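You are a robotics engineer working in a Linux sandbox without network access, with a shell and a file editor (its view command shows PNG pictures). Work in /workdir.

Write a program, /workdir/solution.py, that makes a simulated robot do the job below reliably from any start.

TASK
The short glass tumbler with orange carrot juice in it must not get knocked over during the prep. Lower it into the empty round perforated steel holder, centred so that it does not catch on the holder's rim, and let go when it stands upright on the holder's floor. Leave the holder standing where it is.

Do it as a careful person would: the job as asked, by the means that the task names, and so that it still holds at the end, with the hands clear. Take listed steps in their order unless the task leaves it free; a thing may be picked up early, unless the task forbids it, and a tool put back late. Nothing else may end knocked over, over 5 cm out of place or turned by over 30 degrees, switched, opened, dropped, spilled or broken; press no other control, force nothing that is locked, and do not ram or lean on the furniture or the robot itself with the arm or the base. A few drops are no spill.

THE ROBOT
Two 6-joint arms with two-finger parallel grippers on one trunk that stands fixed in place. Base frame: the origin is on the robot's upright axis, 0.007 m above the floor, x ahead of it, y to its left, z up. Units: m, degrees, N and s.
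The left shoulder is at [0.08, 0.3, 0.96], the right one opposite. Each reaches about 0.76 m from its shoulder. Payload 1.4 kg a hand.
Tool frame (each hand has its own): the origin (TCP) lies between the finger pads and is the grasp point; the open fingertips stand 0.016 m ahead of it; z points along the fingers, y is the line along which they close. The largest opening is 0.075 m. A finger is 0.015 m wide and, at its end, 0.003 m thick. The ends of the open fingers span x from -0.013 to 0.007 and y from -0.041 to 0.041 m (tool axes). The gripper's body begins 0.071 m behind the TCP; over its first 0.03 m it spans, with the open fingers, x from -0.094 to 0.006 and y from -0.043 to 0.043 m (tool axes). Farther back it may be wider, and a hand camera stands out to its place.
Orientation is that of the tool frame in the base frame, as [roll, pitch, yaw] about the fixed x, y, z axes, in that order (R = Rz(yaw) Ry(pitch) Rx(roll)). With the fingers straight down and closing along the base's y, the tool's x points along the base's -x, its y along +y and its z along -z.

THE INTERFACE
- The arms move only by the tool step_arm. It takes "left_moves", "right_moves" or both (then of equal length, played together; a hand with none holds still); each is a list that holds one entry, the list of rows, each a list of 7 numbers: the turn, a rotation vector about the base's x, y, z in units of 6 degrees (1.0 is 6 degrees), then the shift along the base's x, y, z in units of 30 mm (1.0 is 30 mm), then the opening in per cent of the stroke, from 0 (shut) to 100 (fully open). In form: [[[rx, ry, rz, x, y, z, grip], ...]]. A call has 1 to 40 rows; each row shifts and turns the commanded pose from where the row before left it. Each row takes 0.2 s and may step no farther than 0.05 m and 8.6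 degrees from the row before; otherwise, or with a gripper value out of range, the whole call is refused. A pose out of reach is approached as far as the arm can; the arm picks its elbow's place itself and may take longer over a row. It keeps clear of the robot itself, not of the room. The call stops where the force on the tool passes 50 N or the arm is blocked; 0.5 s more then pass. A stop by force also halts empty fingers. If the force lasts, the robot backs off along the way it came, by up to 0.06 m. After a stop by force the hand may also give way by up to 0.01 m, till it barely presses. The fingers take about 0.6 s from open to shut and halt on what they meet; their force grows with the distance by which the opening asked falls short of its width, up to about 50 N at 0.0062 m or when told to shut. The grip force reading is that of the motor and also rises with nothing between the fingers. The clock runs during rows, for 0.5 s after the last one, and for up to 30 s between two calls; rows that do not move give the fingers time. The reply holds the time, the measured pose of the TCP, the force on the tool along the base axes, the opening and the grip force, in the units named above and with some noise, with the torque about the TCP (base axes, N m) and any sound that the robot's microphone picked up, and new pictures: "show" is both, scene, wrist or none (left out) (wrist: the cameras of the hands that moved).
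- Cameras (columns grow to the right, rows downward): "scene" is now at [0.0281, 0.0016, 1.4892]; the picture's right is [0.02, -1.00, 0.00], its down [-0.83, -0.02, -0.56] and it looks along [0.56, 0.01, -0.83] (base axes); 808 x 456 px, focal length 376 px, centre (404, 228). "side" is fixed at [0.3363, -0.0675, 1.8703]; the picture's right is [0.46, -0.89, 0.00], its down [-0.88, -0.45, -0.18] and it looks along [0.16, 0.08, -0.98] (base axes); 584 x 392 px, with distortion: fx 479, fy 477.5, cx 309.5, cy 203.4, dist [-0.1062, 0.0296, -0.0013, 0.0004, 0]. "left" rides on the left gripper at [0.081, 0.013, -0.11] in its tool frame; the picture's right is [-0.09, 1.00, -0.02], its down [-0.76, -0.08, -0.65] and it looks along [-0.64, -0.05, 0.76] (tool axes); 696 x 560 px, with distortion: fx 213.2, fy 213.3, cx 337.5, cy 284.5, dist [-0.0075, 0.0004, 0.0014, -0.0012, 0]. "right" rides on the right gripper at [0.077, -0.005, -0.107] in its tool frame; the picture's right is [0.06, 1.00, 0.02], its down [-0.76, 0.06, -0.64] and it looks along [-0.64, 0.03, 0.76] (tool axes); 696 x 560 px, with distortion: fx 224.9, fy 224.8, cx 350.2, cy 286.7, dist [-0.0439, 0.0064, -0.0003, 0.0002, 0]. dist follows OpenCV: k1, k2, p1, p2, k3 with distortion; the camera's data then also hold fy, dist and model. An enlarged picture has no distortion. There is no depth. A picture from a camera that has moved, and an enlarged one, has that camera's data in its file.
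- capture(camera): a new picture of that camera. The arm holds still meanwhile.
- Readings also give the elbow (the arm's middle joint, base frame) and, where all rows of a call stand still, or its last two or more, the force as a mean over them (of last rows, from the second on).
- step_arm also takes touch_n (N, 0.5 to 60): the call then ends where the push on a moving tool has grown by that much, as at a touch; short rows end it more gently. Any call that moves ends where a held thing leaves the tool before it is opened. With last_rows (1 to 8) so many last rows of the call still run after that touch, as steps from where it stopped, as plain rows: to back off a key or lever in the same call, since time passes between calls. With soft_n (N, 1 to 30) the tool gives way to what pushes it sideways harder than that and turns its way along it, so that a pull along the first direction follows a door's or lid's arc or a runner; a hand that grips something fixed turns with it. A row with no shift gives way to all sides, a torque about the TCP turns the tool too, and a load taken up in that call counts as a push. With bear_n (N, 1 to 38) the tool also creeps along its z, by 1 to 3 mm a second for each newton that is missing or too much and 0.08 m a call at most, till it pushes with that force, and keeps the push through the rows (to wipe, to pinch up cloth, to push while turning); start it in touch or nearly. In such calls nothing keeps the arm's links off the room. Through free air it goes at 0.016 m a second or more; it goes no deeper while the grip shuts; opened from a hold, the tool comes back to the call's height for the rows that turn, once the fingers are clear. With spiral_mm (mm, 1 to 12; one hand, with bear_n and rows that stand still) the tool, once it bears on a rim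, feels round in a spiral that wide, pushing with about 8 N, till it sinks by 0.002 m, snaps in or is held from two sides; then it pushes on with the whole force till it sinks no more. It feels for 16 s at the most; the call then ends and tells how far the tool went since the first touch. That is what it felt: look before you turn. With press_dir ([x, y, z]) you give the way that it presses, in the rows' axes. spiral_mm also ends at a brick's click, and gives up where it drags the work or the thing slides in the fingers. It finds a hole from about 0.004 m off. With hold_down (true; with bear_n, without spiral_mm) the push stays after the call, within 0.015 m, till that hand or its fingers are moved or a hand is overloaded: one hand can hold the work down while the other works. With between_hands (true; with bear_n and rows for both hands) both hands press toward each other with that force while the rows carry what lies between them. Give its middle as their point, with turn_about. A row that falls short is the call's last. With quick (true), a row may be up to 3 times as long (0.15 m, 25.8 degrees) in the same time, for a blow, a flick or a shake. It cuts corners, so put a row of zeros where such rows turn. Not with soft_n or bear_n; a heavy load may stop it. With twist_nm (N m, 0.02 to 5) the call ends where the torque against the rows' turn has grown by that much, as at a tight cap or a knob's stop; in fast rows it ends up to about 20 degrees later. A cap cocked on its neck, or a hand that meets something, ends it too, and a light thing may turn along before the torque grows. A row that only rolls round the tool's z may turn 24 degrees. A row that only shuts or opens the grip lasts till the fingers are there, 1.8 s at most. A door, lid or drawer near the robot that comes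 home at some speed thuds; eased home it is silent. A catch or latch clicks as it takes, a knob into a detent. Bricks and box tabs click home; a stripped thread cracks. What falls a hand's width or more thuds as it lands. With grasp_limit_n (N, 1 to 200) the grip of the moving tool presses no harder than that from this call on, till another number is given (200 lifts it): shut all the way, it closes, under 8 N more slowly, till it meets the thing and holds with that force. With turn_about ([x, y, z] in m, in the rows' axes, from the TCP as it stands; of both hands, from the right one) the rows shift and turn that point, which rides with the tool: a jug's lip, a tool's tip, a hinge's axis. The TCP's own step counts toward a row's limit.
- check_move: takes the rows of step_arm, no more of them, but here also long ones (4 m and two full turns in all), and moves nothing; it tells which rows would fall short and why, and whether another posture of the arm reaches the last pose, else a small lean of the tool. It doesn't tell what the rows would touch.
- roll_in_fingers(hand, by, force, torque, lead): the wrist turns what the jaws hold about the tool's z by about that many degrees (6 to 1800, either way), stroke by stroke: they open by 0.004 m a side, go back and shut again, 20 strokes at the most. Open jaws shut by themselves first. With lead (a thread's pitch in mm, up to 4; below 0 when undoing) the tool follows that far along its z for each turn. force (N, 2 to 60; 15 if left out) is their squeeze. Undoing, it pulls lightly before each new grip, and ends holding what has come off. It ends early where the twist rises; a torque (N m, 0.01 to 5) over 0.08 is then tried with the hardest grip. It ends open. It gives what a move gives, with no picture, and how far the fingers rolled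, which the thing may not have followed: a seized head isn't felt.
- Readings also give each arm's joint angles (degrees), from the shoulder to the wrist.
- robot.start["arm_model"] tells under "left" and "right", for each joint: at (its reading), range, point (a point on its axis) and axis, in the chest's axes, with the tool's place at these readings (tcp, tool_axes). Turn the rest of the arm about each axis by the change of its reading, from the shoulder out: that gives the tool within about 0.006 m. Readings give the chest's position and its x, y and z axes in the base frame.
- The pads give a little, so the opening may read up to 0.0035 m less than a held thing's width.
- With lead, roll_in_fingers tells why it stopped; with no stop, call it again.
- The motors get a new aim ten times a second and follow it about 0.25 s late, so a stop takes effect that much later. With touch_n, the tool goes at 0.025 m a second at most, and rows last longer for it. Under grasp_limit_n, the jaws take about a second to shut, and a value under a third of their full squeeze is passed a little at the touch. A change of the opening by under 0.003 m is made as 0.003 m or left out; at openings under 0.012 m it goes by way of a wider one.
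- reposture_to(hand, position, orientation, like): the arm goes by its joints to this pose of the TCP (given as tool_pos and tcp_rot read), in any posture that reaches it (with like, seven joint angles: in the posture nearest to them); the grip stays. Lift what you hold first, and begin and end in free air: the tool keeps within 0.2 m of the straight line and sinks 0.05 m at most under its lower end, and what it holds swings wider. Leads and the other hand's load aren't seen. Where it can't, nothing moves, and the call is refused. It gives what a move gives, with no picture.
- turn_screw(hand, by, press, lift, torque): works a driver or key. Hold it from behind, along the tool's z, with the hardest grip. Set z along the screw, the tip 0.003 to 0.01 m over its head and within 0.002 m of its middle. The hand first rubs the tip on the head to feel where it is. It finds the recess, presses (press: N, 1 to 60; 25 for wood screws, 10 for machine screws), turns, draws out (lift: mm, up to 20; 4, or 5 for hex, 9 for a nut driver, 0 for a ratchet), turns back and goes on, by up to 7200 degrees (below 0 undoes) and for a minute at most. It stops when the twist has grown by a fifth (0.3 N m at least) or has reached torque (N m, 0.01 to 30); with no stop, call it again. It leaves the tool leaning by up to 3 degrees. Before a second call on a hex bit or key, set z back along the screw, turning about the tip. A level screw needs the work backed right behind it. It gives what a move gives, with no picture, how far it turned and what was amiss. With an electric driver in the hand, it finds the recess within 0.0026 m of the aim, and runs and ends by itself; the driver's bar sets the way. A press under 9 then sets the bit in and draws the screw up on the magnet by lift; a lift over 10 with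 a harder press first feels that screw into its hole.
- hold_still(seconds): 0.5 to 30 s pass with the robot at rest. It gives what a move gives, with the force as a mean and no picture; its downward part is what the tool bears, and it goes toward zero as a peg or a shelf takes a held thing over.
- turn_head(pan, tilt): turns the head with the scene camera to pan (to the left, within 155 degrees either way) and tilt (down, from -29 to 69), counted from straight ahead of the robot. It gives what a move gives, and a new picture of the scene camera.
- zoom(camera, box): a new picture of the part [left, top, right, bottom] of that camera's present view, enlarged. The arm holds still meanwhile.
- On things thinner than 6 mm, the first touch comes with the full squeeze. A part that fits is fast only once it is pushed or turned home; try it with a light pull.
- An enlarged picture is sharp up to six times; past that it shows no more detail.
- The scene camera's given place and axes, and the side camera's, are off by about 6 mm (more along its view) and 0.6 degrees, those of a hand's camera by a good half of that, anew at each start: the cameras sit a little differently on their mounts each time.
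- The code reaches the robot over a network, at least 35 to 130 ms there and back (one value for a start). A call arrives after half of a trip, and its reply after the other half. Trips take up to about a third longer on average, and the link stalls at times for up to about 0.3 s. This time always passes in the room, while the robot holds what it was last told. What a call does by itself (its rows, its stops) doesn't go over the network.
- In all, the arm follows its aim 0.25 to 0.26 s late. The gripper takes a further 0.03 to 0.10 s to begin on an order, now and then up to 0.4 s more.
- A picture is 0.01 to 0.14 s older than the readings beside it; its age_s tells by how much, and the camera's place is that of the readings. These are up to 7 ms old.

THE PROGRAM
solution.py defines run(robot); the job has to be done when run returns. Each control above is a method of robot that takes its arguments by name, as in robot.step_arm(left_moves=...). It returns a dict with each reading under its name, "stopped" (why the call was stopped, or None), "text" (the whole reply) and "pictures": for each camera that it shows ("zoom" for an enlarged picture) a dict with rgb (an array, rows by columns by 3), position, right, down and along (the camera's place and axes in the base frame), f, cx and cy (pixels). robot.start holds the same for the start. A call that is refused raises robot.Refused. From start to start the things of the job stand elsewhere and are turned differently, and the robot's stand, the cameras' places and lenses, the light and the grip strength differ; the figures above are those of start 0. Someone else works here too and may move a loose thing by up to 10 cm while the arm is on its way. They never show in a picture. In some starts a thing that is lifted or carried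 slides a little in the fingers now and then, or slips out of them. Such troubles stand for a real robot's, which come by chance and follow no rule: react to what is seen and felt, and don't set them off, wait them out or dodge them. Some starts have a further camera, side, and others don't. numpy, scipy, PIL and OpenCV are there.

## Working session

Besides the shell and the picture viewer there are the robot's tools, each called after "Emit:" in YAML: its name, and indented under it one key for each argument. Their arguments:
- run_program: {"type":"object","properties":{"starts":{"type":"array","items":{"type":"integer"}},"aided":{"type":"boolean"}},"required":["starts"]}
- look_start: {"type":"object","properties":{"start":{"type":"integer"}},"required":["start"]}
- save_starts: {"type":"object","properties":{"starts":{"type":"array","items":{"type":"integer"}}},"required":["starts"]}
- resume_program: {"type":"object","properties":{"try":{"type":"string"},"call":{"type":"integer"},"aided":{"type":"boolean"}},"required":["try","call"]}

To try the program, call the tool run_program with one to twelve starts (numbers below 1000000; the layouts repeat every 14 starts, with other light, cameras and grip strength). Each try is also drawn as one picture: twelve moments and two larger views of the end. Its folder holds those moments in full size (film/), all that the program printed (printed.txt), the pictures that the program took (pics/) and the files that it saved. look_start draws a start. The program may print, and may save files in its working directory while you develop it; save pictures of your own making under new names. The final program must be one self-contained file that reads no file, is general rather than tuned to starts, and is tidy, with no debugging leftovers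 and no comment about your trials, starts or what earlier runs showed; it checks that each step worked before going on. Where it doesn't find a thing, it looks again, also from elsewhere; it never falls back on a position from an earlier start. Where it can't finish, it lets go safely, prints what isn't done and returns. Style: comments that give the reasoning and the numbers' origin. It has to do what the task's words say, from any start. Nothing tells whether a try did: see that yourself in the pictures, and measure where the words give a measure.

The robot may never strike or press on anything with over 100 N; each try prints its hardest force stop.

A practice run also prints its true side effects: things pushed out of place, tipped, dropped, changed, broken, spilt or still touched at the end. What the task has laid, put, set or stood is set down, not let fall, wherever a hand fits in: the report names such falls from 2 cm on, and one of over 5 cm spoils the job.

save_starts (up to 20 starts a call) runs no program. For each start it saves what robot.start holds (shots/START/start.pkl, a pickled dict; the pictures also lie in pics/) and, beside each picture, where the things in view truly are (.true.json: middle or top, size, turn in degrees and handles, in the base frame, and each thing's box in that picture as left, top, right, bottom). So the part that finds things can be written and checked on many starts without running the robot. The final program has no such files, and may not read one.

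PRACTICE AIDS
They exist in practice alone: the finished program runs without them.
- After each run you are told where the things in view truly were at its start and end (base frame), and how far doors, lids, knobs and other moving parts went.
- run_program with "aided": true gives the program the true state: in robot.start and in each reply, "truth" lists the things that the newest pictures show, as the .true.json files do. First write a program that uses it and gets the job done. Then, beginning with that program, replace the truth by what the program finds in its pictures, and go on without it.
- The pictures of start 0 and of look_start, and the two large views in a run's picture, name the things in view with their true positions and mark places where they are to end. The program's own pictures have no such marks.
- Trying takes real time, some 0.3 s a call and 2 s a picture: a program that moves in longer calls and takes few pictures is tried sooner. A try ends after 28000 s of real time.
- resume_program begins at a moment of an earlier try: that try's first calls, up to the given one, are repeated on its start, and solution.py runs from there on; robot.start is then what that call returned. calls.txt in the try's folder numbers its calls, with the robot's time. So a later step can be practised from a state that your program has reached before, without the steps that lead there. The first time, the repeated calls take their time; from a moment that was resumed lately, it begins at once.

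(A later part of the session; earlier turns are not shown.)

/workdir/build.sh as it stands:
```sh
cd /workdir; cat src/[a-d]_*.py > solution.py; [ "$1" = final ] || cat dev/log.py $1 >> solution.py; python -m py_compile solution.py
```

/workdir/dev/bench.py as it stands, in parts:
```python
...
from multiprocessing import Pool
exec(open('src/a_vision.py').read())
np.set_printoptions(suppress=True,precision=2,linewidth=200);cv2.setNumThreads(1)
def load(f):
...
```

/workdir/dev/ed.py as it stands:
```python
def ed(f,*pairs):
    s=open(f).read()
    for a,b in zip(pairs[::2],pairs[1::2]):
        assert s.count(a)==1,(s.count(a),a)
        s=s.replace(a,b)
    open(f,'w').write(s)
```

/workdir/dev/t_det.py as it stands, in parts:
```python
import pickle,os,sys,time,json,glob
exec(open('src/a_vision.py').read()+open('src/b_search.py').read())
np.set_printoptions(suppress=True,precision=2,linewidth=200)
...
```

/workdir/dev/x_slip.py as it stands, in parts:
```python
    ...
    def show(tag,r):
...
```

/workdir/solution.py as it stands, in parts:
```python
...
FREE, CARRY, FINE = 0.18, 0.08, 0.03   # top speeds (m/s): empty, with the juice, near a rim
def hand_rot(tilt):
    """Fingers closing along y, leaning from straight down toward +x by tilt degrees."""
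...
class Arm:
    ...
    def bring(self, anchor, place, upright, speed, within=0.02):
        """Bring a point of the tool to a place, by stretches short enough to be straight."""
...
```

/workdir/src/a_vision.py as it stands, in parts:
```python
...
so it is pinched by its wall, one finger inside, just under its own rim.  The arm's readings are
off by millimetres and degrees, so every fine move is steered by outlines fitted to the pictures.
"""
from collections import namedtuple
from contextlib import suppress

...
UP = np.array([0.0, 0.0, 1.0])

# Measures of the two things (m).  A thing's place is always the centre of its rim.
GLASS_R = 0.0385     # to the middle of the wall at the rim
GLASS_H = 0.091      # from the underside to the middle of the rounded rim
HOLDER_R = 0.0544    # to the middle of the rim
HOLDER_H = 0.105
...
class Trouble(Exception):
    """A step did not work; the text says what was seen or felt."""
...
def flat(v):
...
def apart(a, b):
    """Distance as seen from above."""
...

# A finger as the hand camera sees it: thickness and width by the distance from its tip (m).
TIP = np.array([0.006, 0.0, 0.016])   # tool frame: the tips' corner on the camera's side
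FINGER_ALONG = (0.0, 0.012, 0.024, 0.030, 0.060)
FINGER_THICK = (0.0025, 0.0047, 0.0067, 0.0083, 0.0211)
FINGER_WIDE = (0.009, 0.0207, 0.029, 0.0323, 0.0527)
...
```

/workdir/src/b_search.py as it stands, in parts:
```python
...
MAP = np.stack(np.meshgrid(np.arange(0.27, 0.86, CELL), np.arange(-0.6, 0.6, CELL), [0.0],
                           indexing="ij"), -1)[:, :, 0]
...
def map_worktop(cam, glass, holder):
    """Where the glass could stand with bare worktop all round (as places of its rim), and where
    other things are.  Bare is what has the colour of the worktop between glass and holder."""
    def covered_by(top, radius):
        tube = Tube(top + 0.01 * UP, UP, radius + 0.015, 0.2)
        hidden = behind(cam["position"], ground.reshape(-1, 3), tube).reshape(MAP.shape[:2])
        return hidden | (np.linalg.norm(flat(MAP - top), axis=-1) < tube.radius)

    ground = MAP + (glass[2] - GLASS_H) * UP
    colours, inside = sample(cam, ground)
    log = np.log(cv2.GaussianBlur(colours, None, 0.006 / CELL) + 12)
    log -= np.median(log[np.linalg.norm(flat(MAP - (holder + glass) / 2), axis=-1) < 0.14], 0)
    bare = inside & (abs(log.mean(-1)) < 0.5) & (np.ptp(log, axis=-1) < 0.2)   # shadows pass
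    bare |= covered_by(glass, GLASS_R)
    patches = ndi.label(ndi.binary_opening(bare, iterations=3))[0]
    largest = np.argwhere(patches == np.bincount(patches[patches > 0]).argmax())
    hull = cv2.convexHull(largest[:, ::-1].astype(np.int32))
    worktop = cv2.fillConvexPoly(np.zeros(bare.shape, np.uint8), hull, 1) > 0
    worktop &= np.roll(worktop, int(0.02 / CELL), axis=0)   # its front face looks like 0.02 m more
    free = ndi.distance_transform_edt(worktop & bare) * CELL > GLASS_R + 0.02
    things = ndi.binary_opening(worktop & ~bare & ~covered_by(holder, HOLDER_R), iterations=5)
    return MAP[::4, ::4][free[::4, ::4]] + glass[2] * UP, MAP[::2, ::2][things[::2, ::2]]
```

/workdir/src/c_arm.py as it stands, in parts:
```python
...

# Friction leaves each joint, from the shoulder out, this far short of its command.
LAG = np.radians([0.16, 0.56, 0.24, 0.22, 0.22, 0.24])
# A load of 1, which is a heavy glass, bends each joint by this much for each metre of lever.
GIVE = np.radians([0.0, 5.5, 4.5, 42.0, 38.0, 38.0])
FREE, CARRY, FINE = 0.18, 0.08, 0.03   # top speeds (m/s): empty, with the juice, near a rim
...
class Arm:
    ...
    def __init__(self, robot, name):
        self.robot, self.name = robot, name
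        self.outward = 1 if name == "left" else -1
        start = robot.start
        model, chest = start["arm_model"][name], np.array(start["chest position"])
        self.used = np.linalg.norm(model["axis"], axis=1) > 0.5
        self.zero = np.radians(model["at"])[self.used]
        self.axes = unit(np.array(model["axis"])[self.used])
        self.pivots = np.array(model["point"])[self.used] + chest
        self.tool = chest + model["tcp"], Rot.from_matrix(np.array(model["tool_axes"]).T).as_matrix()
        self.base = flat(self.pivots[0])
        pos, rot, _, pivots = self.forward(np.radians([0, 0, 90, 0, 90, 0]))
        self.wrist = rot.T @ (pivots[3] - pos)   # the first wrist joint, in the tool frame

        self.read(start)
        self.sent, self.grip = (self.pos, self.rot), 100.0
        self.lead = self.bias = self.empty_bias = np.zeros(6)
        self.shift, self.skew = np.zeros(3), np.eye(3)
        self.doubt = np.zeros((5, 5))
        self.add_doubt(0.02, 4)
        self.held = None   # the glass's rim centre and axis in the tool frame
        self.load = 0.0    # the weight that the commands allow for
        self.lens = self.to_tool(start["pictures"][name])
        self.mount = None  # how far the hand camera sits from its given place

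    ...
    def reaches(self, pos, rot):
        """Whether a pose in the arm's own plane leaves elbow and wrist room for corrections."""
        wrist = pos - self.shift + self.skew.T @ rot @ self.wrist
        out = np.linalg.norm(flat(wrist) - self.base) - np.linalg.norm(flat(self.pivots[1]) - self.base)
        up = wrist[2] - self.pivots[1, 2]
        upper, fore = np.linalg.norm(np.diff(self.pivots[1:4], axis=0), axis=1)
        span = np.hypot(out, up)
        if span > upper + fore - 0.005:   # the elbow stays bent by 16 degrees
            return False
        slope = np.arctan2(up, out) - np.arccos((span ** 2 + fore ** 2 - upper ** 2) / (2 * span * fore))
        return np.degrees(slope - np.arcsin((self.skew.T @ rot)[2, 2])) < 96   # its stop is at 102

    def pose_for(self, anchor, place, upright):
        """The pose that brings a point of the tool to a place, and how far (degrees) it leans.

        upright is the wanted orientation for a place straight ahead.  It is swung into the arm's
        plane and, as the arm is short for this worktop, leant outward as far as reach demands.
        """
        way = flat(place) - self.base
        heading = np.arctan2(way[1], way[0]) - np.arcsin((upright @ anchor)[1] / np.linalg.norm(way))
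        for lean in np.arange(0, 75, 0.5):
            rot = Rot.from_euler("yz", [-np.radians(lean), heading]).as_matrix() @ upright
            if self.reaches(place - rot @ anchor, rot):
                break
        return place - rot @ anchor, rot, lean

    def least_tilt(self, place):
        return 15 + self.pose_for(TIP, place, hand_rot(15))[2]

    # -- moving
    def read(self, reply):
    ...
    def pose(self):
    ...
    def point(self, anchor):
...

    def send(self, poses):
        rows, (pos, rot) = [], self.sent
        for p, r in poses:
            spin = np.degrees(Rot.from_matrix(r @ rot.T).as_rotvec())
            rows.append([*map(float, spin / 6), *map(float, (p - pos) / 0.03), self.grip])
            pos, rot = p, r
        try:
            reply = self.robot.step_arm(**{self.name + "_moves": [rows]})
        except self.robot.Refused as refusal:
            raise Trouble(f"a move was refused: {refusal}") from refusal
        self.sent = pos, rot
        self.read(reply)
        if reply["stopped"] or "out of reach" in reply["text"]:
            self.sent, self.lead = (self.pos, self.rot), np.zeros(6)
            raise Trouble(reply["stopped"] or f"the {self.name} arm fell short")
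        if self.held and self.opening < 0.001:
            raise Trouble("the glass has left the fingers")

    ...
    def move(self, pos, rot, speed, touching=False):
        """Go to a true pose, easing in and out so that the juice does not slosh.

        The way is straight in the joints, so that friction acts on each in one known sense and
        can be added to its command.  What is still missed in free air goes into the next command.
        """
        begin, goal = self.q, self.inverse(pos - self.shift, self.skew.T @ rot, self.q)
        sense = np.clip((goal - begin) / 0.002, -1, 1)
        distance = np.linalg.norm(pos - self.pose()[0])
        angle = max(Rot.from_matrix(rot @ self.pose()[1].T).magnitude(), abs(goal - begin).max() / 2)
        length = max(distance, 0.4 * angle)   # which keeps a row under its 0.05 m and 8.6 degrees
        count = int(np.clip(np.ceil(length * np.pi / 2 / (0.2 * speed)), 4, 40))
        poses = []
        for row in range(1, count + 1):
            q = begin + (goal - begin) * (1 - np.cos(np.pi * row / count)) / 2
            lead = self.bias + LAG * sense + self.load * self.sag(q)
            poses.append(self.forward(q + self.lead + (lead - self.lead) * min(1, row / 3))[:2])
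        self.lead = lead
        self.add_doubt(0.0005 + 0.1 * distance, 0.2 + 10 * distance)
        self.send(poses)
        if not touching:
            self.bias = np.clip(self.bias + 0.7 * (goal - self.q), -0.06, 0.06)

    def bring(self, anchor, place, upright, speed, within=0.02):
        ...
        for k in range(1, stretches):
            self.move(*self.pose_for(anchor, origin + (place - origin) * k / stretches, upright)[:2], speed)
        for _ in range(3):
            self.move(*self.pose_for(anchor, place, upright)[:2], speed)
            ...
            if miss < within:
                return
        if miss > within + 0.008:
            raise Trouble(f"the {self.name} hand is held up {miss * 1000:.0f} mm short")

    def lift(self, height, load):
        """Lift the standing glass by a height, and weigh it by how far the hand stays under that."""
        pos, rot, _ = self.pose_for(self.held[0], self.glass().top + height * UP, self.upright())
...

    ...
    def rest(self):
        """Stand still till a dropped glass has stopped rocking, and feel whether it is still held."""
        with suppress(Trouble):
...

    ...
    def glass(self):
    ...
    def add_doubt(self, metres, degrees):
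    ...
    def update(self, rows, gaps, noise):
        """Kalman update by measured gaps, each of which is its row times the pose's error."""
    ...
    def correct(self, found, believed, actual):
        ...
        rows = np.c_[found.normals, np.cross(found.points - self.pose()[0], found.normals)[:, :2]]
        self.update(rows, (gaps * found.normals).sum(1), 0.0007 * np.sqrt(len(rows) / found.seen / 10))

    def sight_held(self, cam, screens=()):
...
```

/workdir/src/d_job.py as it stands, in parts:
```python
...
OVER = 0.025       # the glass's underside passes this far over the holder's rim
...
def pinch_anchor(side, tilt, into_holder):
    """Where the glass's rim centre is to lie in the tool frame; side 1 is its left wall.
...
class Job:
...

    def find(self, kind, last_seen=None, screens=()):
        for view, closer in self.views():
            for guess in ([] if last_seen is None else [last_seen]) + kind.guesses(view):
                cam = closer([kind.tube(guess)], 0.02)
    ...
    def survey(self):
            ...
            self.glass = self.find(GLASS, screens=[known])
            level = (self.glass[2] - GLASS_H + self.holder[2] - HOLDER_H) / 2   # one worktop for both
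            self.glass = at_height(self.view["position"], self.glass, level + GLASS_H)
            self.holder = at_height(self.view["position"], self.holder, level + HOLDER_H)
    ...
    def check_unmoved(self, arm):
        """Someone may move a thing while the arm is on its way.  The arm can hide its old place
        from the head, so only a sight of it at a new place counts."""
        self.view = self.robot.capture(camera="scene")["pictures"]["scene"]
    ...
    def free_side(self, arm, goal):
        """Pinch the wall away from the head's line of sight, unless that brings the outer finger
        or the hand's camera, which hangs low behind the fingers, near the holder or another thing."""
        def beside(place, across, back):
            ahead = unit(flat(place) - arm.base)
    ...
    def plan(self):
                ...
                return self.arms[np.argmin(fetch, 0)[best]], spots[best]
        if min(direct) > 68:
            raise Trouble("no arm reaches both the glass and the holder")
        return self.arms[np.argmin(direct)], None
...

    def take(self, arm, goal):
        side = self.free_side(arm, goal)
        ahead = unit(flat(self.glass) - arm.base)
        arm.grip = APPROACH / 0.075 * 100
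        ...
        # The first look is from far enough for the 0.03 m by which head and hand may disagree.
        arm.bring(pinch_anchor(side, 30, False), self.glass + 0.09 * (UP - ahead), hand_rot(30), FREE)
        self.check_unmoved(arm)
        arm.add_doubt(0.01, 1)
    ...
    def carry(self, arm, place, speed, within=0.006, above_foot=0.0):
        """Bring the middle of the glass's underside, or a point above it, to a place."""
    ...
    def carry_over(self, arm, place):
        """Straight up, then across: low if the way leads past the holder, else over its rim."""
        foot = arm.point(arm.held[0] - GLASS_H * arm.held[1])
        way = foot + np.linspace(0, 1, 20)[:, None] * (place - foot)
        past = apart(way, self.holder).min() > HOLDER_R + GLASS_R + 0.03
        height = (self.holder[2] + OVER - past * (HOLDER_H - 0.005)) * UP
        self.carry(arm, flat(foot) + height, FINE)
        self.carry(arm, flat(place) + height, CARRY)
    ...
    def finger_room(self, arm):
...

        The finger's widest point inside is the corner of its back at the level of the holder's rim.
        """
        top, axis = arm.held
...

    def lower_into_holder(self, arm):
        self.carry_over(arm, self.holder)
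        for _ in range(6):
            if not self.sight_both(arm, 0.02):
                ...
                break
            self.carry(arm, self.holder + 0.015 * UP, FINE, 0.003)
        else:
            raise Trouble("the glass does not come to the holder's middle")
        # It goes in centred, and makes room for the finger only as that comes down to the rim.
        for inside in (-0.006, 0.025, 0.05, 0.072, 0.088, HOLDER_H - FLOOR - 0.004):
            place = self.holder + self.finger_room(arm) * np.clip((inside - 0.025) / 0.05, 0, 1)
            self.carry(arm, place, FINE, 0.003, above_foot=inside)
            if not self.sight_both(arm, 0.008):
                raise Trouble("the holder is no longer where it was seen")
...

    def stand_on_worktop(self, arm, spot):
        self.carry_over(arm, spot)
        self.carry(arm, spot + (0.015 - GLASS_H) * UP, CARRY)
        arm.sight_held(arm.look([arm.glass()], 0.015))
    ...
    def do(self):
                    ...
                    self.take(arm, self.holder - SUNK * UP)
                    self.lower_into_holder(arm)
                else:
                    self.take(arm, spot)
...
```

```bash
cd /workdir && cat dev/t_plan.py; cat dev/clear.py; ls shots | tr '\n' ' '; for d in runs/025_*; do echo $d $(grep '^## plan' $d/log.txt | head -1 | cut -c1-130); done
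```

```text
import pickle,os,sys,time,json,glob
exec(''.join(open(f).read() for f in sorted(glob.glob('src/[a-d]_*.py'))))
np.set_printoptions(suppress=True,precision=3,linewidth=200)
ims=[]
for d in sys.argv[1:]:
    s=int(d.split('start')[-1])%14
    class R: start=pickle.load(open(f'shots/{s}/start.pkl','rb'))
    f=sorted(glob.glob(d+'/pics/*scene.json'))
    f=[x for x in f if not x.endswith('000_scene.json')][0]
    cam={k:np.array(v) if isinstance(v,list) else v for k,v in json.load(open(f)).items()};cam['rgb']=cv2.imread(f[:-4]+'png')[:,:,::-1].copy()
    l=[x for x in open(d+'/log.txt') if x.startswith('## plan')][0]
    j=Job(R)
    j.glass,j.holder=[np.array(l.split(k+' [')[1].split(']')[0].split(),float)/1e3 for k in('glass','holder')]
    j.spots,j.things=map_worktop(cam,j.glass,j.holder)
    im=cam['rgb'][:,:,::-1].copy()
    for u,v in project(cam,j.spots-GLASS_H*UP): cv2.circle(im,(int(u),int(v)),1,(255,0,255),-1)
    for u,v in project(cam,j.things+(j.glass[2]-GLASS_H)*UP): cv2.circle(im,(int(u),int(v)),0,(255,255,0),-1)
    out=[]
    for k in range(4):
        arm,spot=j.plan();goal=j.holder-SUNK*UP if spot is None else spot
        out.append('%s %s tilt %.0f %s'%(arm.name,'out' if j.free_side(arm,goal)==arm.outward else 'IN',j.grasp_tilt(arm,j.glass,goal),spot))
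        if spot is None: break
        j.glass=spot;u,v=project(cam,spot-GLASS_H*UP);cv2.circle(im,(int(u),int(v)),5,(0,255,0),-1)
    print(s,' | '.join(out));cv2.putText(im,str(s),(130,130),0,1,(0,0,255),2);ims.append(im[90:350,120:690])
while len(ims)%3: ims.append(ims[0]*0)
cv2.imwrite('my/plan.png',np.vstack([np.hstack(ims[i:i+3]) for i in range(0,len(ims),3)]))
import pickle,os,sys,json,glob
exec(''.join(open(f).read() for f in sorted(glob.glob('src/[a-d]_*.py'))))
np.set_printoptions(suppress=True,precision=3,linewidth=200)
for d in sys.argv[1:]:
    s=int(d.split('start')[1])%14
    class R: start=pickle.load(open(f'shots/{s}/start.pkl','rb'))
    th={}
    for f in glob.glob(f'shots/{s}/pics/*.true.json'):
        for t in json.load(open(f))['things']: th[t['name']]=t
    arms={n:Arm(R,n) for n in('left','right')}
    obs={n:t for n,t in th.items() if 'size' in t and 'centre' in t and t['size'][2]>0.08 and n!='tumbler'}
    best={}
    for m in pickle.load(open(d+'/moves.pkl','rb')):
        a=arms[m['arm']]
        for u in np.linspace(0,1,8):
            p,r,ax,pv=a.forward(m['q0']+(m['goal']-m['q0'])*u)
            parts=[('cam',p+r@[0.081,0,-0.11],0.03)]+[('body',p+r@[-0.044,y,z],0.05) for z in(-0.11,-0.16) for y in(-0.01,0.01)]+[('fore',pv[2]+(pv[3]-pv[2])*k,0.045) for k in(0,.3,.6,1)]+[('wrist',pv[4],0.045)]
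            for n,t in obs.items():
                for k,c,rad in parts:
                    h=max(np.linalg.norm(c[:2]-t['centre'][:2])-max(t['size'][:2])/2,0);v=max(c[2]-t['foot_top_z'][1],0)
                    g=np.hypot(h,v)-rad
                    if g<best.get(n,(9,))[0]: best[n]=(g,k)
    print(d[5:],s,' '.join('%s %.0f %s;'%(n.split()[-1],g*1e3,k) for n,(g,k) in best.items()))
0 1 10 11 12 13 14 1400 1402 1406 1407 1409 1410 15 16 17 18 19 2 2800 2801 2802 2803 2804 2805 2806 2807 2808 2809 2810 2811 2812 2813 3 4 5 6 7 8 9 runs/025_start32 ## plan left None glass [ 537.7 -13.5 1021.9] holder [ 528.8 157.2 1035.9] | T g-h [ 10. -172. -7.] tilt 0 g [0.542, -0.007
runs/025_start33 ## plan left None glass [ 474.2 -54.5 1009.1] holder [ 496.7 236.4 1023.1] | T g-h [ -19. -293. -7.] tilt 0 g [0.48, -0.061,
runs/025_start34 ## plan right [ 546. -48. 1007.7] glass [ 654.9 -222.9 1007.7] holder [ 614.9 70.4 1021.7] | T g-h [ 45. -296. -7.] tilt
runs/025_start35 ## plan right None glass [ 634.6 -146.5 1013.4] holder [ 488.3 -77.9 1027.4] | T g-h [146. -70. -7.] tilt 0 g [0.642, -0.15, 0
runs/025_start36 ## plan left None glass [ 417.9 -86.2 1008.6] holder [ 534.5 212.8 1022.6] | T g-h [-119. -300. -7.] tilt 0 g [0.426, -0.08,
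runs/025_start37 ## plan right [606. -24. 997.1] glass [ 633.3 -104.9 997.1] holder [ 616.2 109.9 1011.1] | T g-h [ 19. -216. -7.] tilt 0
runs/025_start38 ## plan right [558. 12. 991.9] glass [ 615.3 -176.9 991.9] holder [ 617.2 144.8 1005.9] | T g-h [ -4. -324. -7.] tilt 0
runs/025_start39 ## plan left None glass [ 462.6 -98.6 1003.7] holder [ 448.2 143.9 1017.7] | T g-h [ 16. -244. -7.] tilt 0 g [0.468, -0.1,
runs/025_start40 ## plan left None glass [ 564.4 7.7 1003. ] holder [ 562.9 127.6 1017. ] | T g-h [ 2. -120. -7.] tilt 0 g [0.568, 0.004,
runs/025_start41 ## plan left None glass [556.3 8.8 996.3] holder [ 518.7 298.8 1010.3] | T g-h [ 43. -290. -7.] tilt 0 g [0.55, 0.018, 0.9
runs/025_start42 ## plan right [ 462. -84. 1003.3] glass [ 549.8 -178. 1003.3] holder [ 598.7 171.7 1017.3] | T g-h [ -49. -352. -7.] tilt
runs/025_start44 ## plan right None glass [ 625.8 -74. 1004.4] holder [ 467.5 44. 1018.4] | T g-h [ 158. -120. -7.] tilt 0 g [0.625, -0.07
```

```bash
cd /workdir && python dev/t_plan.py runs/025_*
```

```text
4 left out tilt 42 None
5 left out tilt 36 None
6 right out tilt 46 [ 0.546 -0.048  1.008] | left IN tilt 46 None
7 right out tilt 46 None
8 left out tilt 38 None
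9 right out tilt 48 [ 0.606 -0.024  0.997] | left IN tilt 52 None
10 right out tilt 38 [ 0.546 -0.024  0.992] | left out tilt 42 None
11 left out tilt 40 None
12 left IN tilt 42 None
13 left out tilt 40 None
0 right out tilt 36 [ 0.462 -0.084  1.003] | left out tilt 38 None
2 right IN tilt 48 None
```

View /workdir/my/plan.png

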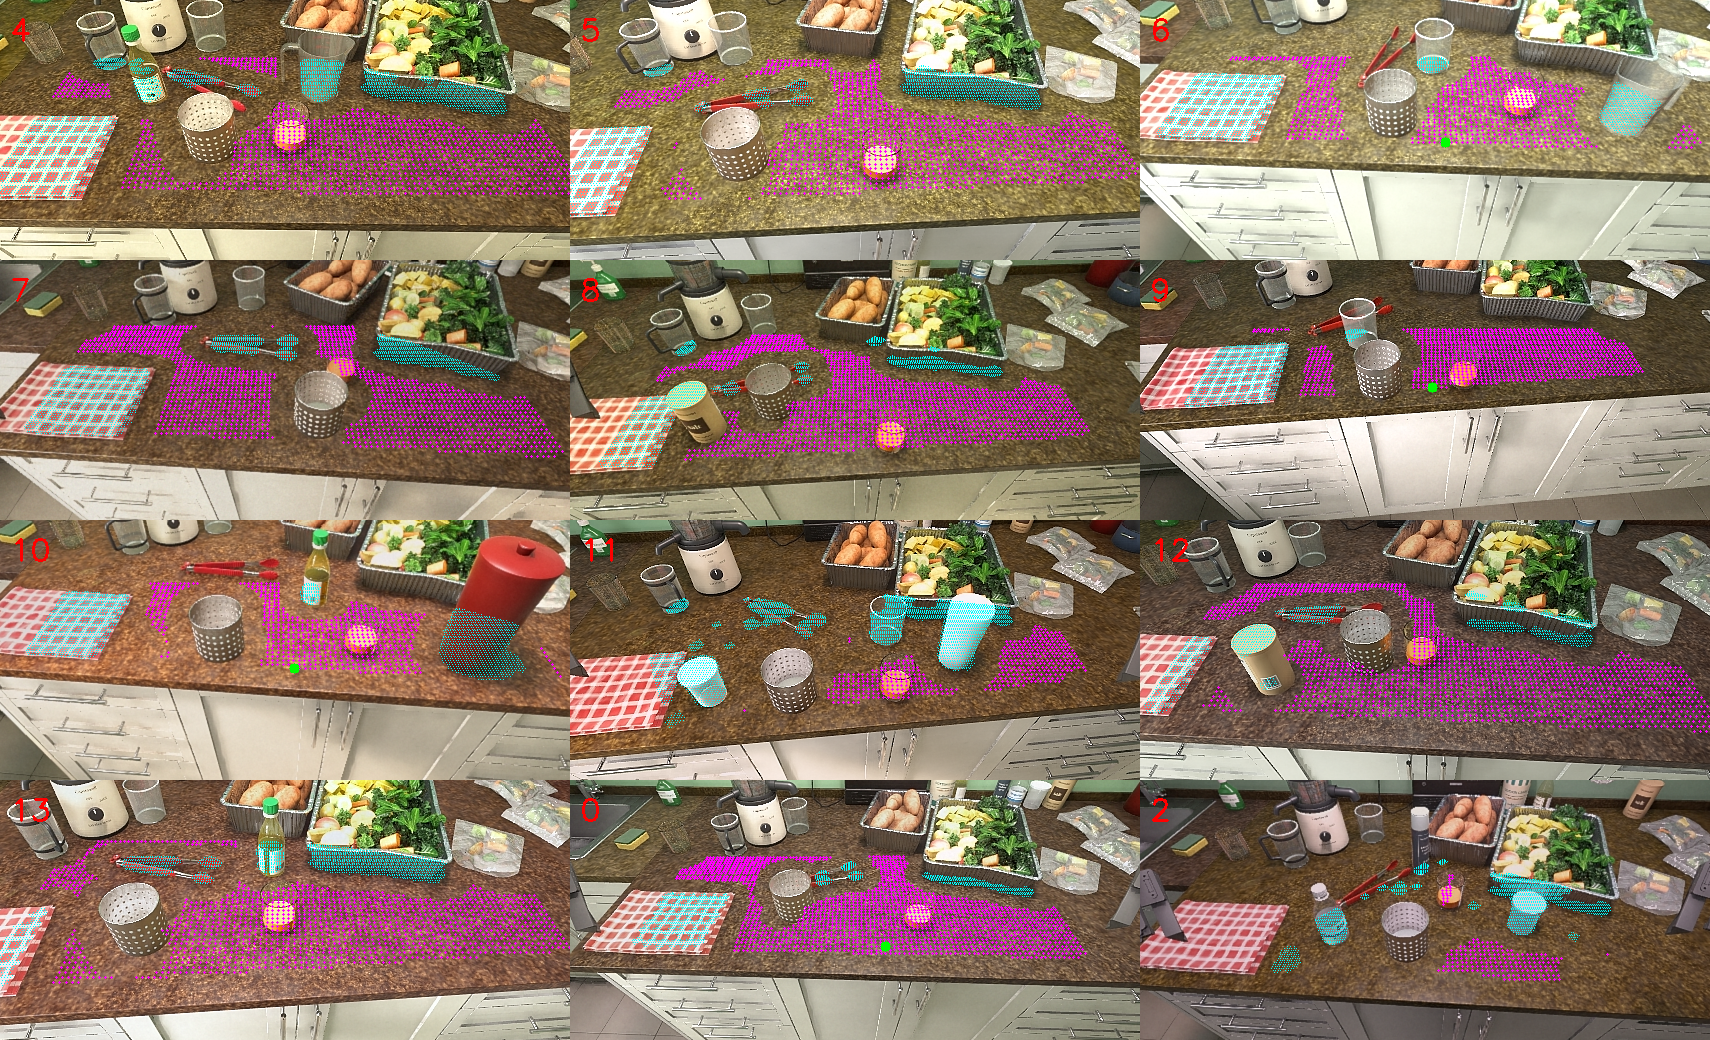

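```bash
cd /workdir && python - <<'E'
import json,glob,collections
c=collections.Counter()
for d in glob.glob('shots/*'):
    th={}
    for f in glob.glob(d+'/pics/*.true.json'):
        for t in json.load(open(f))['things']: th[t['name']]=t
    c[(tuple(th['tumbler']['size']),tuple(th['steel cutlery holder']['size']))]+=1
for k,v in c.items(): print(k,v)
E
cp -r src dev/src_v3; python -m pyflakes solution.py 2>&1 | head -5; python -m pycodestyle --version
```

```text
((0.08, 0.078, 0.092), (0.11, 0.11, 0.106)) 40
python3.13: No module named pyflakes
python3.13: No module named pycodestyle
```

```bash
cd /workdir && python - <<'E'
exec(open('dev/ed.py').read())
ed('src/a_vision.py',
'''off by millimetres and degrees, so every fine move is steered by outlines fitted to the pictures.
"""''',
'''off by millimetres and degrees, so every fine move is steered by outlines fitted to the pictures.

Lengths are in metres and in the base frame unless a comment says otherwise.
"""''',
'''# Measures of the two things (m).  A thing's place is always the centre of its rim.''',
'''# The glass measures 0.08 x 0.092 m and the holder 0.11 x 0.106 m; their finer measures here and in
# the outlines are taken from enlarged pictures.  A thing's place is always the centre of its rim.''',
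'''# A finger as the hand camera sees it: thickness and width by the distance from its tip (m).
TIP = np.array([0.006, 0.0, 0.016])   # tool frame: the tips' corner on the camera's side
''',
'''TIP = np.array([0.006, 0.0, 0.016])   # tool frame: the tips' corner on the camera's side
# A finger as the hand camera shows it: thickness and width by the distance from its tip.
''')
ed('src/b_search.py',
'''        return hidden | (np.linalg.norm(flat(MAP - top), axis=-1) < tube.radius)''',
'''        return hidden | (apart(MAP, top) < tube.radius)''',
'''    log -= np.median(log[np.linalg.norm(flat(MAP - (holder + glass) / 2), axis=-1) < 0.14], 0)''',
'''    log -= np.median(log[apart(MAP, (holder + glass) / 2) < 0.14], 0)''')
ed('src/c_arm.py',
'''# Friction leaves each joint, from the shoulder out, this far short of its command.
LAG = np.radians([0.16, 0.56, 0.24, 0.22, 0.22, 0.24])
# A load of 1, which is a heavy glass, bends each joint by this much for each metre of lever.
''',
'''# The soft joints, from the shoulder out, as measured by their readings against their commands.
# Friction leaves each joint this far short of its command:
LAG = np.radians([0.16, 0.56, 0.24, 0.22, 0.22, 0.24])
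# A load of 1, which is a heavy glass, bends each joint by this much for each metre of lever:
''',
'''        self.tool = chest + model["tcp"], Rot.from_matrix(np.array(model["tool_axes"]).T).as_matrix()
''',
'''        tool_axes = Rot.from_matrix(np.array(model["tool_axes"]).T)
        self.tool = chest + model["tcp"], tool_axes.as_matrix()
''',
'''        out = np.linalg.norm(flat(wrist) - self.base) - np.linalg.norm(flat(self.pivots[1]) - self.base)
''',
'''        out = apart(wrist, self.base) - apart(self.pivots[1], self.base)
''',
'''        slope = np.arctan2(up, out) - np.arccos((span ** 2 + fore ** 2 - upper ** 2) / (2 * span * fore))
''',
'''        bend = np.arccos((span ** 2 + fore ** 2 - upper ** 2) / (2 * span * fore))
        slope = np.arctan2(up, out) - bend   # of the forearm; the wrist turns the rest
''',
'''        heading = np.arctan2(way[1], way[0]) - np.arcsin((upright @ anchor)[1] / np.linalg.norm(way))
''',
'''        aside = np.arcsin((upright @ anchor)[1] / np.linalg.norm(way))
        heading = np.arctan2(way[1], way[0]) - aside
''',
'''    def least_tilt(self, place):
''',
'''    def least_tilt(self, place):
        """By how many degrees the fingers must lean outward for their tips to reach a place."""
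''',
'''    def send(self, poses):
''',
'''    def send(self, poses):
        """Command these poses, a row each, and check that the arm got through with its load."""
''',
'''        angle = max(Rot.from_matrix(rot @ self.pose()[1].T).magnitude(), abs(goal - begin).max() / 2)
        length = max(distance, 0.4 * angle)   # which keeps a row under its 0.05 m and 8.6 degrees
''',
'''        angle = Rot.from_matrix(rot @ self.pose()[1].T).magnitude()
        # Turns count as way too, so that a row stays under its 0.05 m and 8.6 degrees.
        length = max(distance, 0.4 * angle, 0.2 * abs(goal - begin).max())
''',
'''        self.add_doubt(0.0005 + 0.1 * distance, 0.2 + 10 * distance)
''',
'''        self.add_doubt(0.0005 + 0.1 * distance, 0.2 + 10 * distance)   # errors change with posture
''',
'''            self.move(*self.pose_for(anchor, origin + (place - origin) * k / stretches, upright)[:2], speed)
''',
'''            between = origin + (place - origin) * k / stretches
            self.move(*self.pose_for(anchor, between, upright)[:2], speed)
''',
'''        if miss > within + 0.008:
''',
'''        if miss > within + 0.008:   # more than the joints' friction accounts for
''',
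'''        """Lift the standing glass by a height, and weigh it by how far the hand stays under that."""''',
'''        """Lift the standing glass by a height, and weigh it by how far the hand stays under it."""''',
'''        """Stand still till a dropped glass has stopped rocking, and feel whether it is still held."""''',
'''        """After a stop, stand still for a second and feel whether the glass is still held."""''',
'''        self.update(rows, (gaps * found.normals).sum(1), 0.0007 * np.sqrt(len(rows) / found.seen / 10))
''',
'''        noise = 0.0007 * np.sqrt(len(rows) / found.seen / 10)
        self.update(rows, (gaps * found.normals).sum(1), noise)
''')
ed('src/d_job.py',
'''            level = (self.glass[2] - GLASS_H + self.holder[2] - HOLDER_H) / 2   # one worktop for both
''',
'''            # Both stand on one worktop, so the mean of their fits is its best height.
            level = (self.glass[2] - GLASS_H + self.holder[2] - HOLDER_H) / 2
''',
'''        """Pinch the wall away from the head's line of sight, unless that brings the outer finger
        or the hand's camera, which hangs low behind the fingers, near the holder or another thing."""
''',
'''        """Pinch the wall away from the head's line of sight, unless that brings the outer finger
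        or the hand's camera, which hangs low 0.135 m behind the fingers, near another thing."""
''',
'''    def find(self, kind, last_seen=None, screens=()):
''',
'''    def find(self, kind, last_seen=None, screens=()):
        """The first place, in one view after another, where this kind's outline and marks show."""
''',
'''        """Someone may move a thing while the arm is on its way.  The arm can hide its old place
        from the head, so only a sight of it at a new place counts."""''',
'''        """Someone may move a thing by 0.1 m while the arm is on its way.  The arm can hide its old
        place from the head, so only a sight of it at a new place counts."""''',
'''    def take(self, arm, goal):
''',
'''    def take(self, arm, goal):
        """Come down over the wall by ever shorter steps, looking after each; pinch it and lift."""
''',
'''        """Straight up, then across: low if the way leads past the holder, else over its rim."""
        foot = arm.point(arm.held[0] - GLASS_H * arm.held[1])
        way = foot + np.linspace(0, 1, 20)[:, None] * (place - foot)
        past = apart(way, self.holder).min() > HOLDER_R + GLASS_R + 0.03
        height = (self.holder[2] + OVER - past * (HOLDER_H - 0.005)) * UP
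''',
'''        """Straight up, then across: 0.03 m up where the way is bare, else over the holder's rim."""
        foot = arm.point(arm.held[0] - GLASS_H * arm.held[1])
        way = foot + np.linspace(0, 1, 20)[:, None] * (place - foot)
        bare = (apart(way, self.holder).min() > HOLDER_R + GLASS_R + 0.03
                and apart(way[:, None], self.things).min(initial=1) > GLASS_R)
        height = (self.holder[2] + (0.03 - HOLDER_H if bare else OVER)) * UP
''',
'''        The finger's widest point inside is the corner of its back at the level of the holder's rim.
''',
'''        What comes nearest to the holder is the finger's back, at the level of the holder's rim.
''',
'''    def lower_into_holder(self, arm):
        self.carry_over(arm, self.holder)
''',
'''    def centre_over_holder(self, arm):
        """Bring the underside within 0.004 m of the middle; it then clears the rim by 0.014 m."""
        self.carry_over(arm, self.holder)
''',
'''                break
            self.carry(arm, self.holder + 0.015 * UP, FINE, 0.003)
        else:
            raise Trouble("the glass does not come to the holder's middle")
        # It goes in centred, and makes room for the finger only as that comes down to the rim.
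''',
'''                return
            self.carry(arm, self.holder + 0.015 * UP, FINE, 0.003)
        raise Trouble("the glass does not come to the holder's middle")

    def lower_into_holder(self, arm):
        """Go in centred, looking after each step, and make room for the outer finger only as that
        comes down to the rim."""
''',
'''    def stand_on_worktop(self, arm, spot):
''',
'''    def stand_on_worktop(self, arm, spot):
        """Set the glass down on a bare spot, with its height checked by the head just before."""
''',
'''                    self.lower_into_holder(arm)
''',
'''                    self.centre_over_holder(arm)
                    self.lower_into_holder(arm)
''',
'''        if min(direct) > 68:
''',
'''        if min(direct) > 68:   # the fingers' backs would then lie on the holder's rim
''')
E
sh build.sh final; awk 'length>100 {print FILENAME": "FNR": "length}' solution.py; grep -nE 'open\(|pickle|truth|start [0-9]|trial|runs? [0-9]|imwrite' solution.py; wc -l solution.py; sed -n '/^    def carry(/,$p' solution.py
```

```text
solution.py: 856: 102
1059 solution.py
    def carry(self, arm, place, speed, within=0.006, above_foot=0.0):
        """Bring the middle of the glass's underside, or a point above it, to a place."""
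        top, axis = arm.held
        arm.bring(top - (GLASS_H - above_foot) * axis, place, arm.upright(), speed, within)

    def carry_over(self, arm, place):
        """Straight up, then across: 0.03 m up where the way is bare, else over the holder's rim."""
        foot = arm.point(arm.held[0] - GLASS_H * arm.held[1])
        way = foot + np.linspace(0, 1, 20)[:, None] * (place - foot)
        bare = (apart(way, self.holder).min() > HOLDER_R + GLASS_R + 0.03
                and apart(way[:, None], self.things).min(initial=1) > GLASS_R)
        height = (self.holder[2] + (0.03 - HOLDER_H if bare else OVER)) * UP
        self.carry(arm, flat(foot) + height, FINE)
        self.carry(arm, flat(place) + height, CARRY)

    def sight_both(self, arm, window):
        """Correct the holder's place and the hand's pose by both cameras; each tells best what
        lies across its view.  False if the holder is not where it was."""
        cam = self.scene([arm.glass(), holder_tube(self.holder)], 0.015)
        now = self.follow(cam, holder_outline, self.holder, window, [arm.glass(), arm.body()])
        by_head = now is not None
        self.holder = now if by_head else self.holder
        known = holder_tube(self.holder)

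        near = arm.look([arm.glass(), known._replace(length=0.06)], 0.01)
        arm.sight_held(near, [known])
        believed = arm.glass()
        glass = fit(cam, glass_outline, believed.top, believed.axis, window, 2.5 * window,
                    [known, arm.body()], 0.01)
        holder = fit(near, holder_outline, self.holder, UP, window, 2.5 * window,
                     [believed, Tube(self.holder, UP, HOLDER_R - 0.004, HOLDER_H)])
        before = arm.pose()
        if by_head and glass.score > GOOD:
            arm.correct(glass, believed, glass)
        if holder.score > GOOD:
            spin = arm.pose()[1] @ before[1].T
            seen = glass_tube(arm.pose()[0] + spin @ (holder.top - before[0]), spin @ holder.axis)
            arm.correct(holder, seen, glass_tube(self.holder))
        return holder.score > GOOD or by_head and (glass.score > GOOD or glass.seen < 0.3)

    def finger_room(self, arm):
        """How far off the holder's middle the glass must stand for the outer finger to open.

        What comes nearest to the holder is the finger's back, at the level of the holder's rim.
        """
        top, axis = arm.held
        along = ((top - TIP) @ axis + SUNK) / -axis[2]
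        thick = arm.opening / 2 + np.interp(along, FINGER_ALONG, FINGER_THICK)
        corner = flat(arm.point(TIP + [0, -np.sign(top[1]) * thick, -along]) - arm.point(top))
        reach = np.linalg.norm(corner) + 0.002
        # Leave it 0.003 m to the inside of the wall (0.052 m), or share what room there is.
        return -unit(corner) * np.clip(reach + 0.003 - 0.052, 0, (reach - 0.04) / 2)

    def centre_over_holder(self, arm):
        """Bring the underside within 0.004 m of the middle; it then clears the rim by 0.014 m."""
        self.carry_over(arm, self.holder)
        for _ in range(6):
            if not self.sight_both(arm, 0.02):
                self.holder = self.find(HOLDER, self.holder)
                if arm.pose_for(arm.held[0], self.holder - SUNK * UP, arm.upright())[2] > 4:
                    raise Trouble("the glass would not be upright where the holder now is")
                self.carry_over(arm, self.holder)
                continue
            glass = arm.glass()
            if apart(glass.top - GLASS_H * glass.axis, self.holder) < 0.004:
                return
            self.carry(arm, self.holder + 0.015 * UP, FINE, 0.003)
        raise Trouble("the glass does not come to the holder's middle")

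    def lower_into_holder(self, arm):
        """Go in centred, looking after each step, and make room for the outer finger only as that
        comes down to the rim."""
        for inside in (-0.006, 0.025, 0.05, 0.072, 0.088, HOLDER_H - FLOOR - 0.004):
            place = self.holder + self.finger_room(arm) * np.clip((inside - 0.025) / 0.05, 0, 1)
            self.carry(arm, place, FINE, 0.003, above_foot=inside)
            if not self.sight_both(arm, 0.008):
                raise Trouble("the holder is no longer where it was seen")
        self.stand(arm, self.holder + self.finger_room(arm) - SUNK * UP)
        self.let_go(arm, 0.013)

    def stand_on_worktop(self, arm, spot):
        """Set the glass down on a bare spot, with its height checked by the head just before."""
        self.carry_over(arm, spot)
        self.carry(arm, spot + (0.015 - GLASS_H) * UP, CARRY)
        arm.sight_held(arm.look([arm.glass()], 0.015))
        believed = arm.glass()
        found = fit(self.scene([believed], 0.02), glass_outline, believed.top, believed.axis, 0.016,
                    0.05, [holder_tube(self.holder), arm.body()], 0.01)
        if found.score > GOOD:
            arm.correct(found, believed, found)
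        self.carry(arm, spot + (0.006 - GLASS_H) * UP, FINE)
        self.stand(arm, spot)
        self.let_go(arm, 0.02)

    def stand(self, arm, place):
        """Hand the glass's weight over to what is under it, until the hand sinks no further."""
        pos, rot, _ = arm.pose_for(arm.held[0], place - 0.002 * UP, arm.upright())
        arm.move(pos, rot, FINE, touching=True)
        arm.unload()
        arm.move(pos, rot, FINE, touching=True)
        for _ in range(6):
            height = arm.pose()[0][2]
            arm.move(flat(pos) + (height - 0.004) * UP, rot, FINE, touching=True)
            if arm.pose()[0][2] > height - 0.0015:
                return
        raise Trouble("the glass finds nothing to stand on")

    def let_go(self, arm, width):
        """Ease off, open with most of the travel on the inside of the glass, and go straight up."""
        pos, rot = arm.pose()
        inward = np.sign(arm.held[0][1]) * rot[:, 1]
        upright = arm.upright()
        arm.move(pos, rot, FINE, touching=True)
        arm.grip = width / 0.075 * 100
        arm.move(pos + 0.002 * inward, rot, FINE, touching=True)
        if arm.opening < width - 0.004:
            raise Trouble("the fingers did not open")
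        arm.held = None
        tip = arm.point(TIP)
        for height in (0.025, 0.07):
            arm.bring(TIP, tip + height * UP, upright, FINE)

    # -- the whole

    def back_off(self, arm):
        """After a trouble: stand the glass down if it is still held, and get the hand clear."""
        spots = np.vstack([self.glass, self.spots])
        blocked = apart(spots, self.holder) < HOLDER_R + GLASS_R + 0.012
        spot = spots[np.argmin(apart(spots, self.glass) + blocked)]
        for last in (False, False, False, True):
            arm.rest()
            try:
                if arm.held and last:   # straight down, onto whatever is under it
                    self.stand(arm, flat(arm.glass().top) + spot[2] * UP)
                    self.let_go(arm, 0.013)
                elif arm.held:
                    self.stand_on_worktop(arm, spot)
                elif arm.point(TIP)[2] < self.holder[2] + 0.04:
                    tilt = np.degrees(np.arccos(-arm.pose()[1][2, 2]))
                    above = flat(arm.point(TIP)) + (self.holder[2] + 0.05) * UP
                    arm.bring(TIP, above, hand_rot(tilt), FINE)
                return
            except Trouble as trouble:
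                print("Getting clear failed:", trouble)
        raise Trouble(f"the {arm.name} hand cannot get clear")

    def do(self):
        """Look, take the one next step and look again, until the glass is seen in the holder."""
        for arm in self.arms:
            arm.calibrate()
        for _ in range(10):
            if self.survey():
                return
            arm, spot = self.plan()
            try:
                if spot is None:
                    self.take(arm, self.holder - SUNK * UP)
                    self.centre_over_holder(arm)
                    self.lower_into_holder(arm)
                else:
                    self.take(arm, spot)
                    self.check_unmoved(arm)
                    self.stand_on_worktop(arm, spot)
            except Trouble as trouble:
                print("Starting over:", trouble)
                self.back_off(arm)
        if not self.survey():
            raise Trouble("too many attempts failed")


def run(robot):
    try:
        Job(robot).do()
        print("Done: the glass stands in the holder.")
    except (Trouble, robot.Refused) as trouble:
        print("Not done: the glass is not in the holder, because", trouble)
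```

```bash
cd /workdir && sed -n 852,858p solution.py && python - <<'E'
exec(open('dev/ed.py').read())
ed('src/d_job.py',
'''        arm.bring(pinch_anchor(side, 30, False), self.glass + 0.09 * (UP - ahead), hand_rot(30), FREE)
''','''        lookout = self.glass + 0.09 * (UP - ahead)
        arm.bring(pinch_anchor(side, 30, False), lookout, hand_rot(30), FREE)
''',
"# the fingers' backs would then lie on the holder's rim","# flatter fingers would not clear the holder's rim")
E
sh build.sh final; awk 'length>100 {print FILENAME": "FNR": "length}' solution.py; tail -8 solution.py; md5sum solution.py
```

```text
        ahead = unit(flat(self.glass) - arm.base)
        arm.grip = APPROACH / 0.075 * 100
        arm.draw_in(np.arctan2(ahead[1], ahead[0]))
        # The first look is from far enough for the 0.03 m by which head and hand may disagree.
        arm.bring(pinch_anchor(side, 30, False), self.glass + 0.09 * (UP - ahead), hand_rot(30), FREE)
        self.check_unmoved(arm)
        arm.add_doubt(0.01, 1)


def run(robot):
    try:
        Job(robot).do()
        print("Done: the glass stands in the holder.")
    except (Trouble, robot.Refused) as trouble:
        print("Not done: the glass is not in the holder, because", trouble)
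8291a358cb39b40ef75b5f2d9717ae53  solution.py
```

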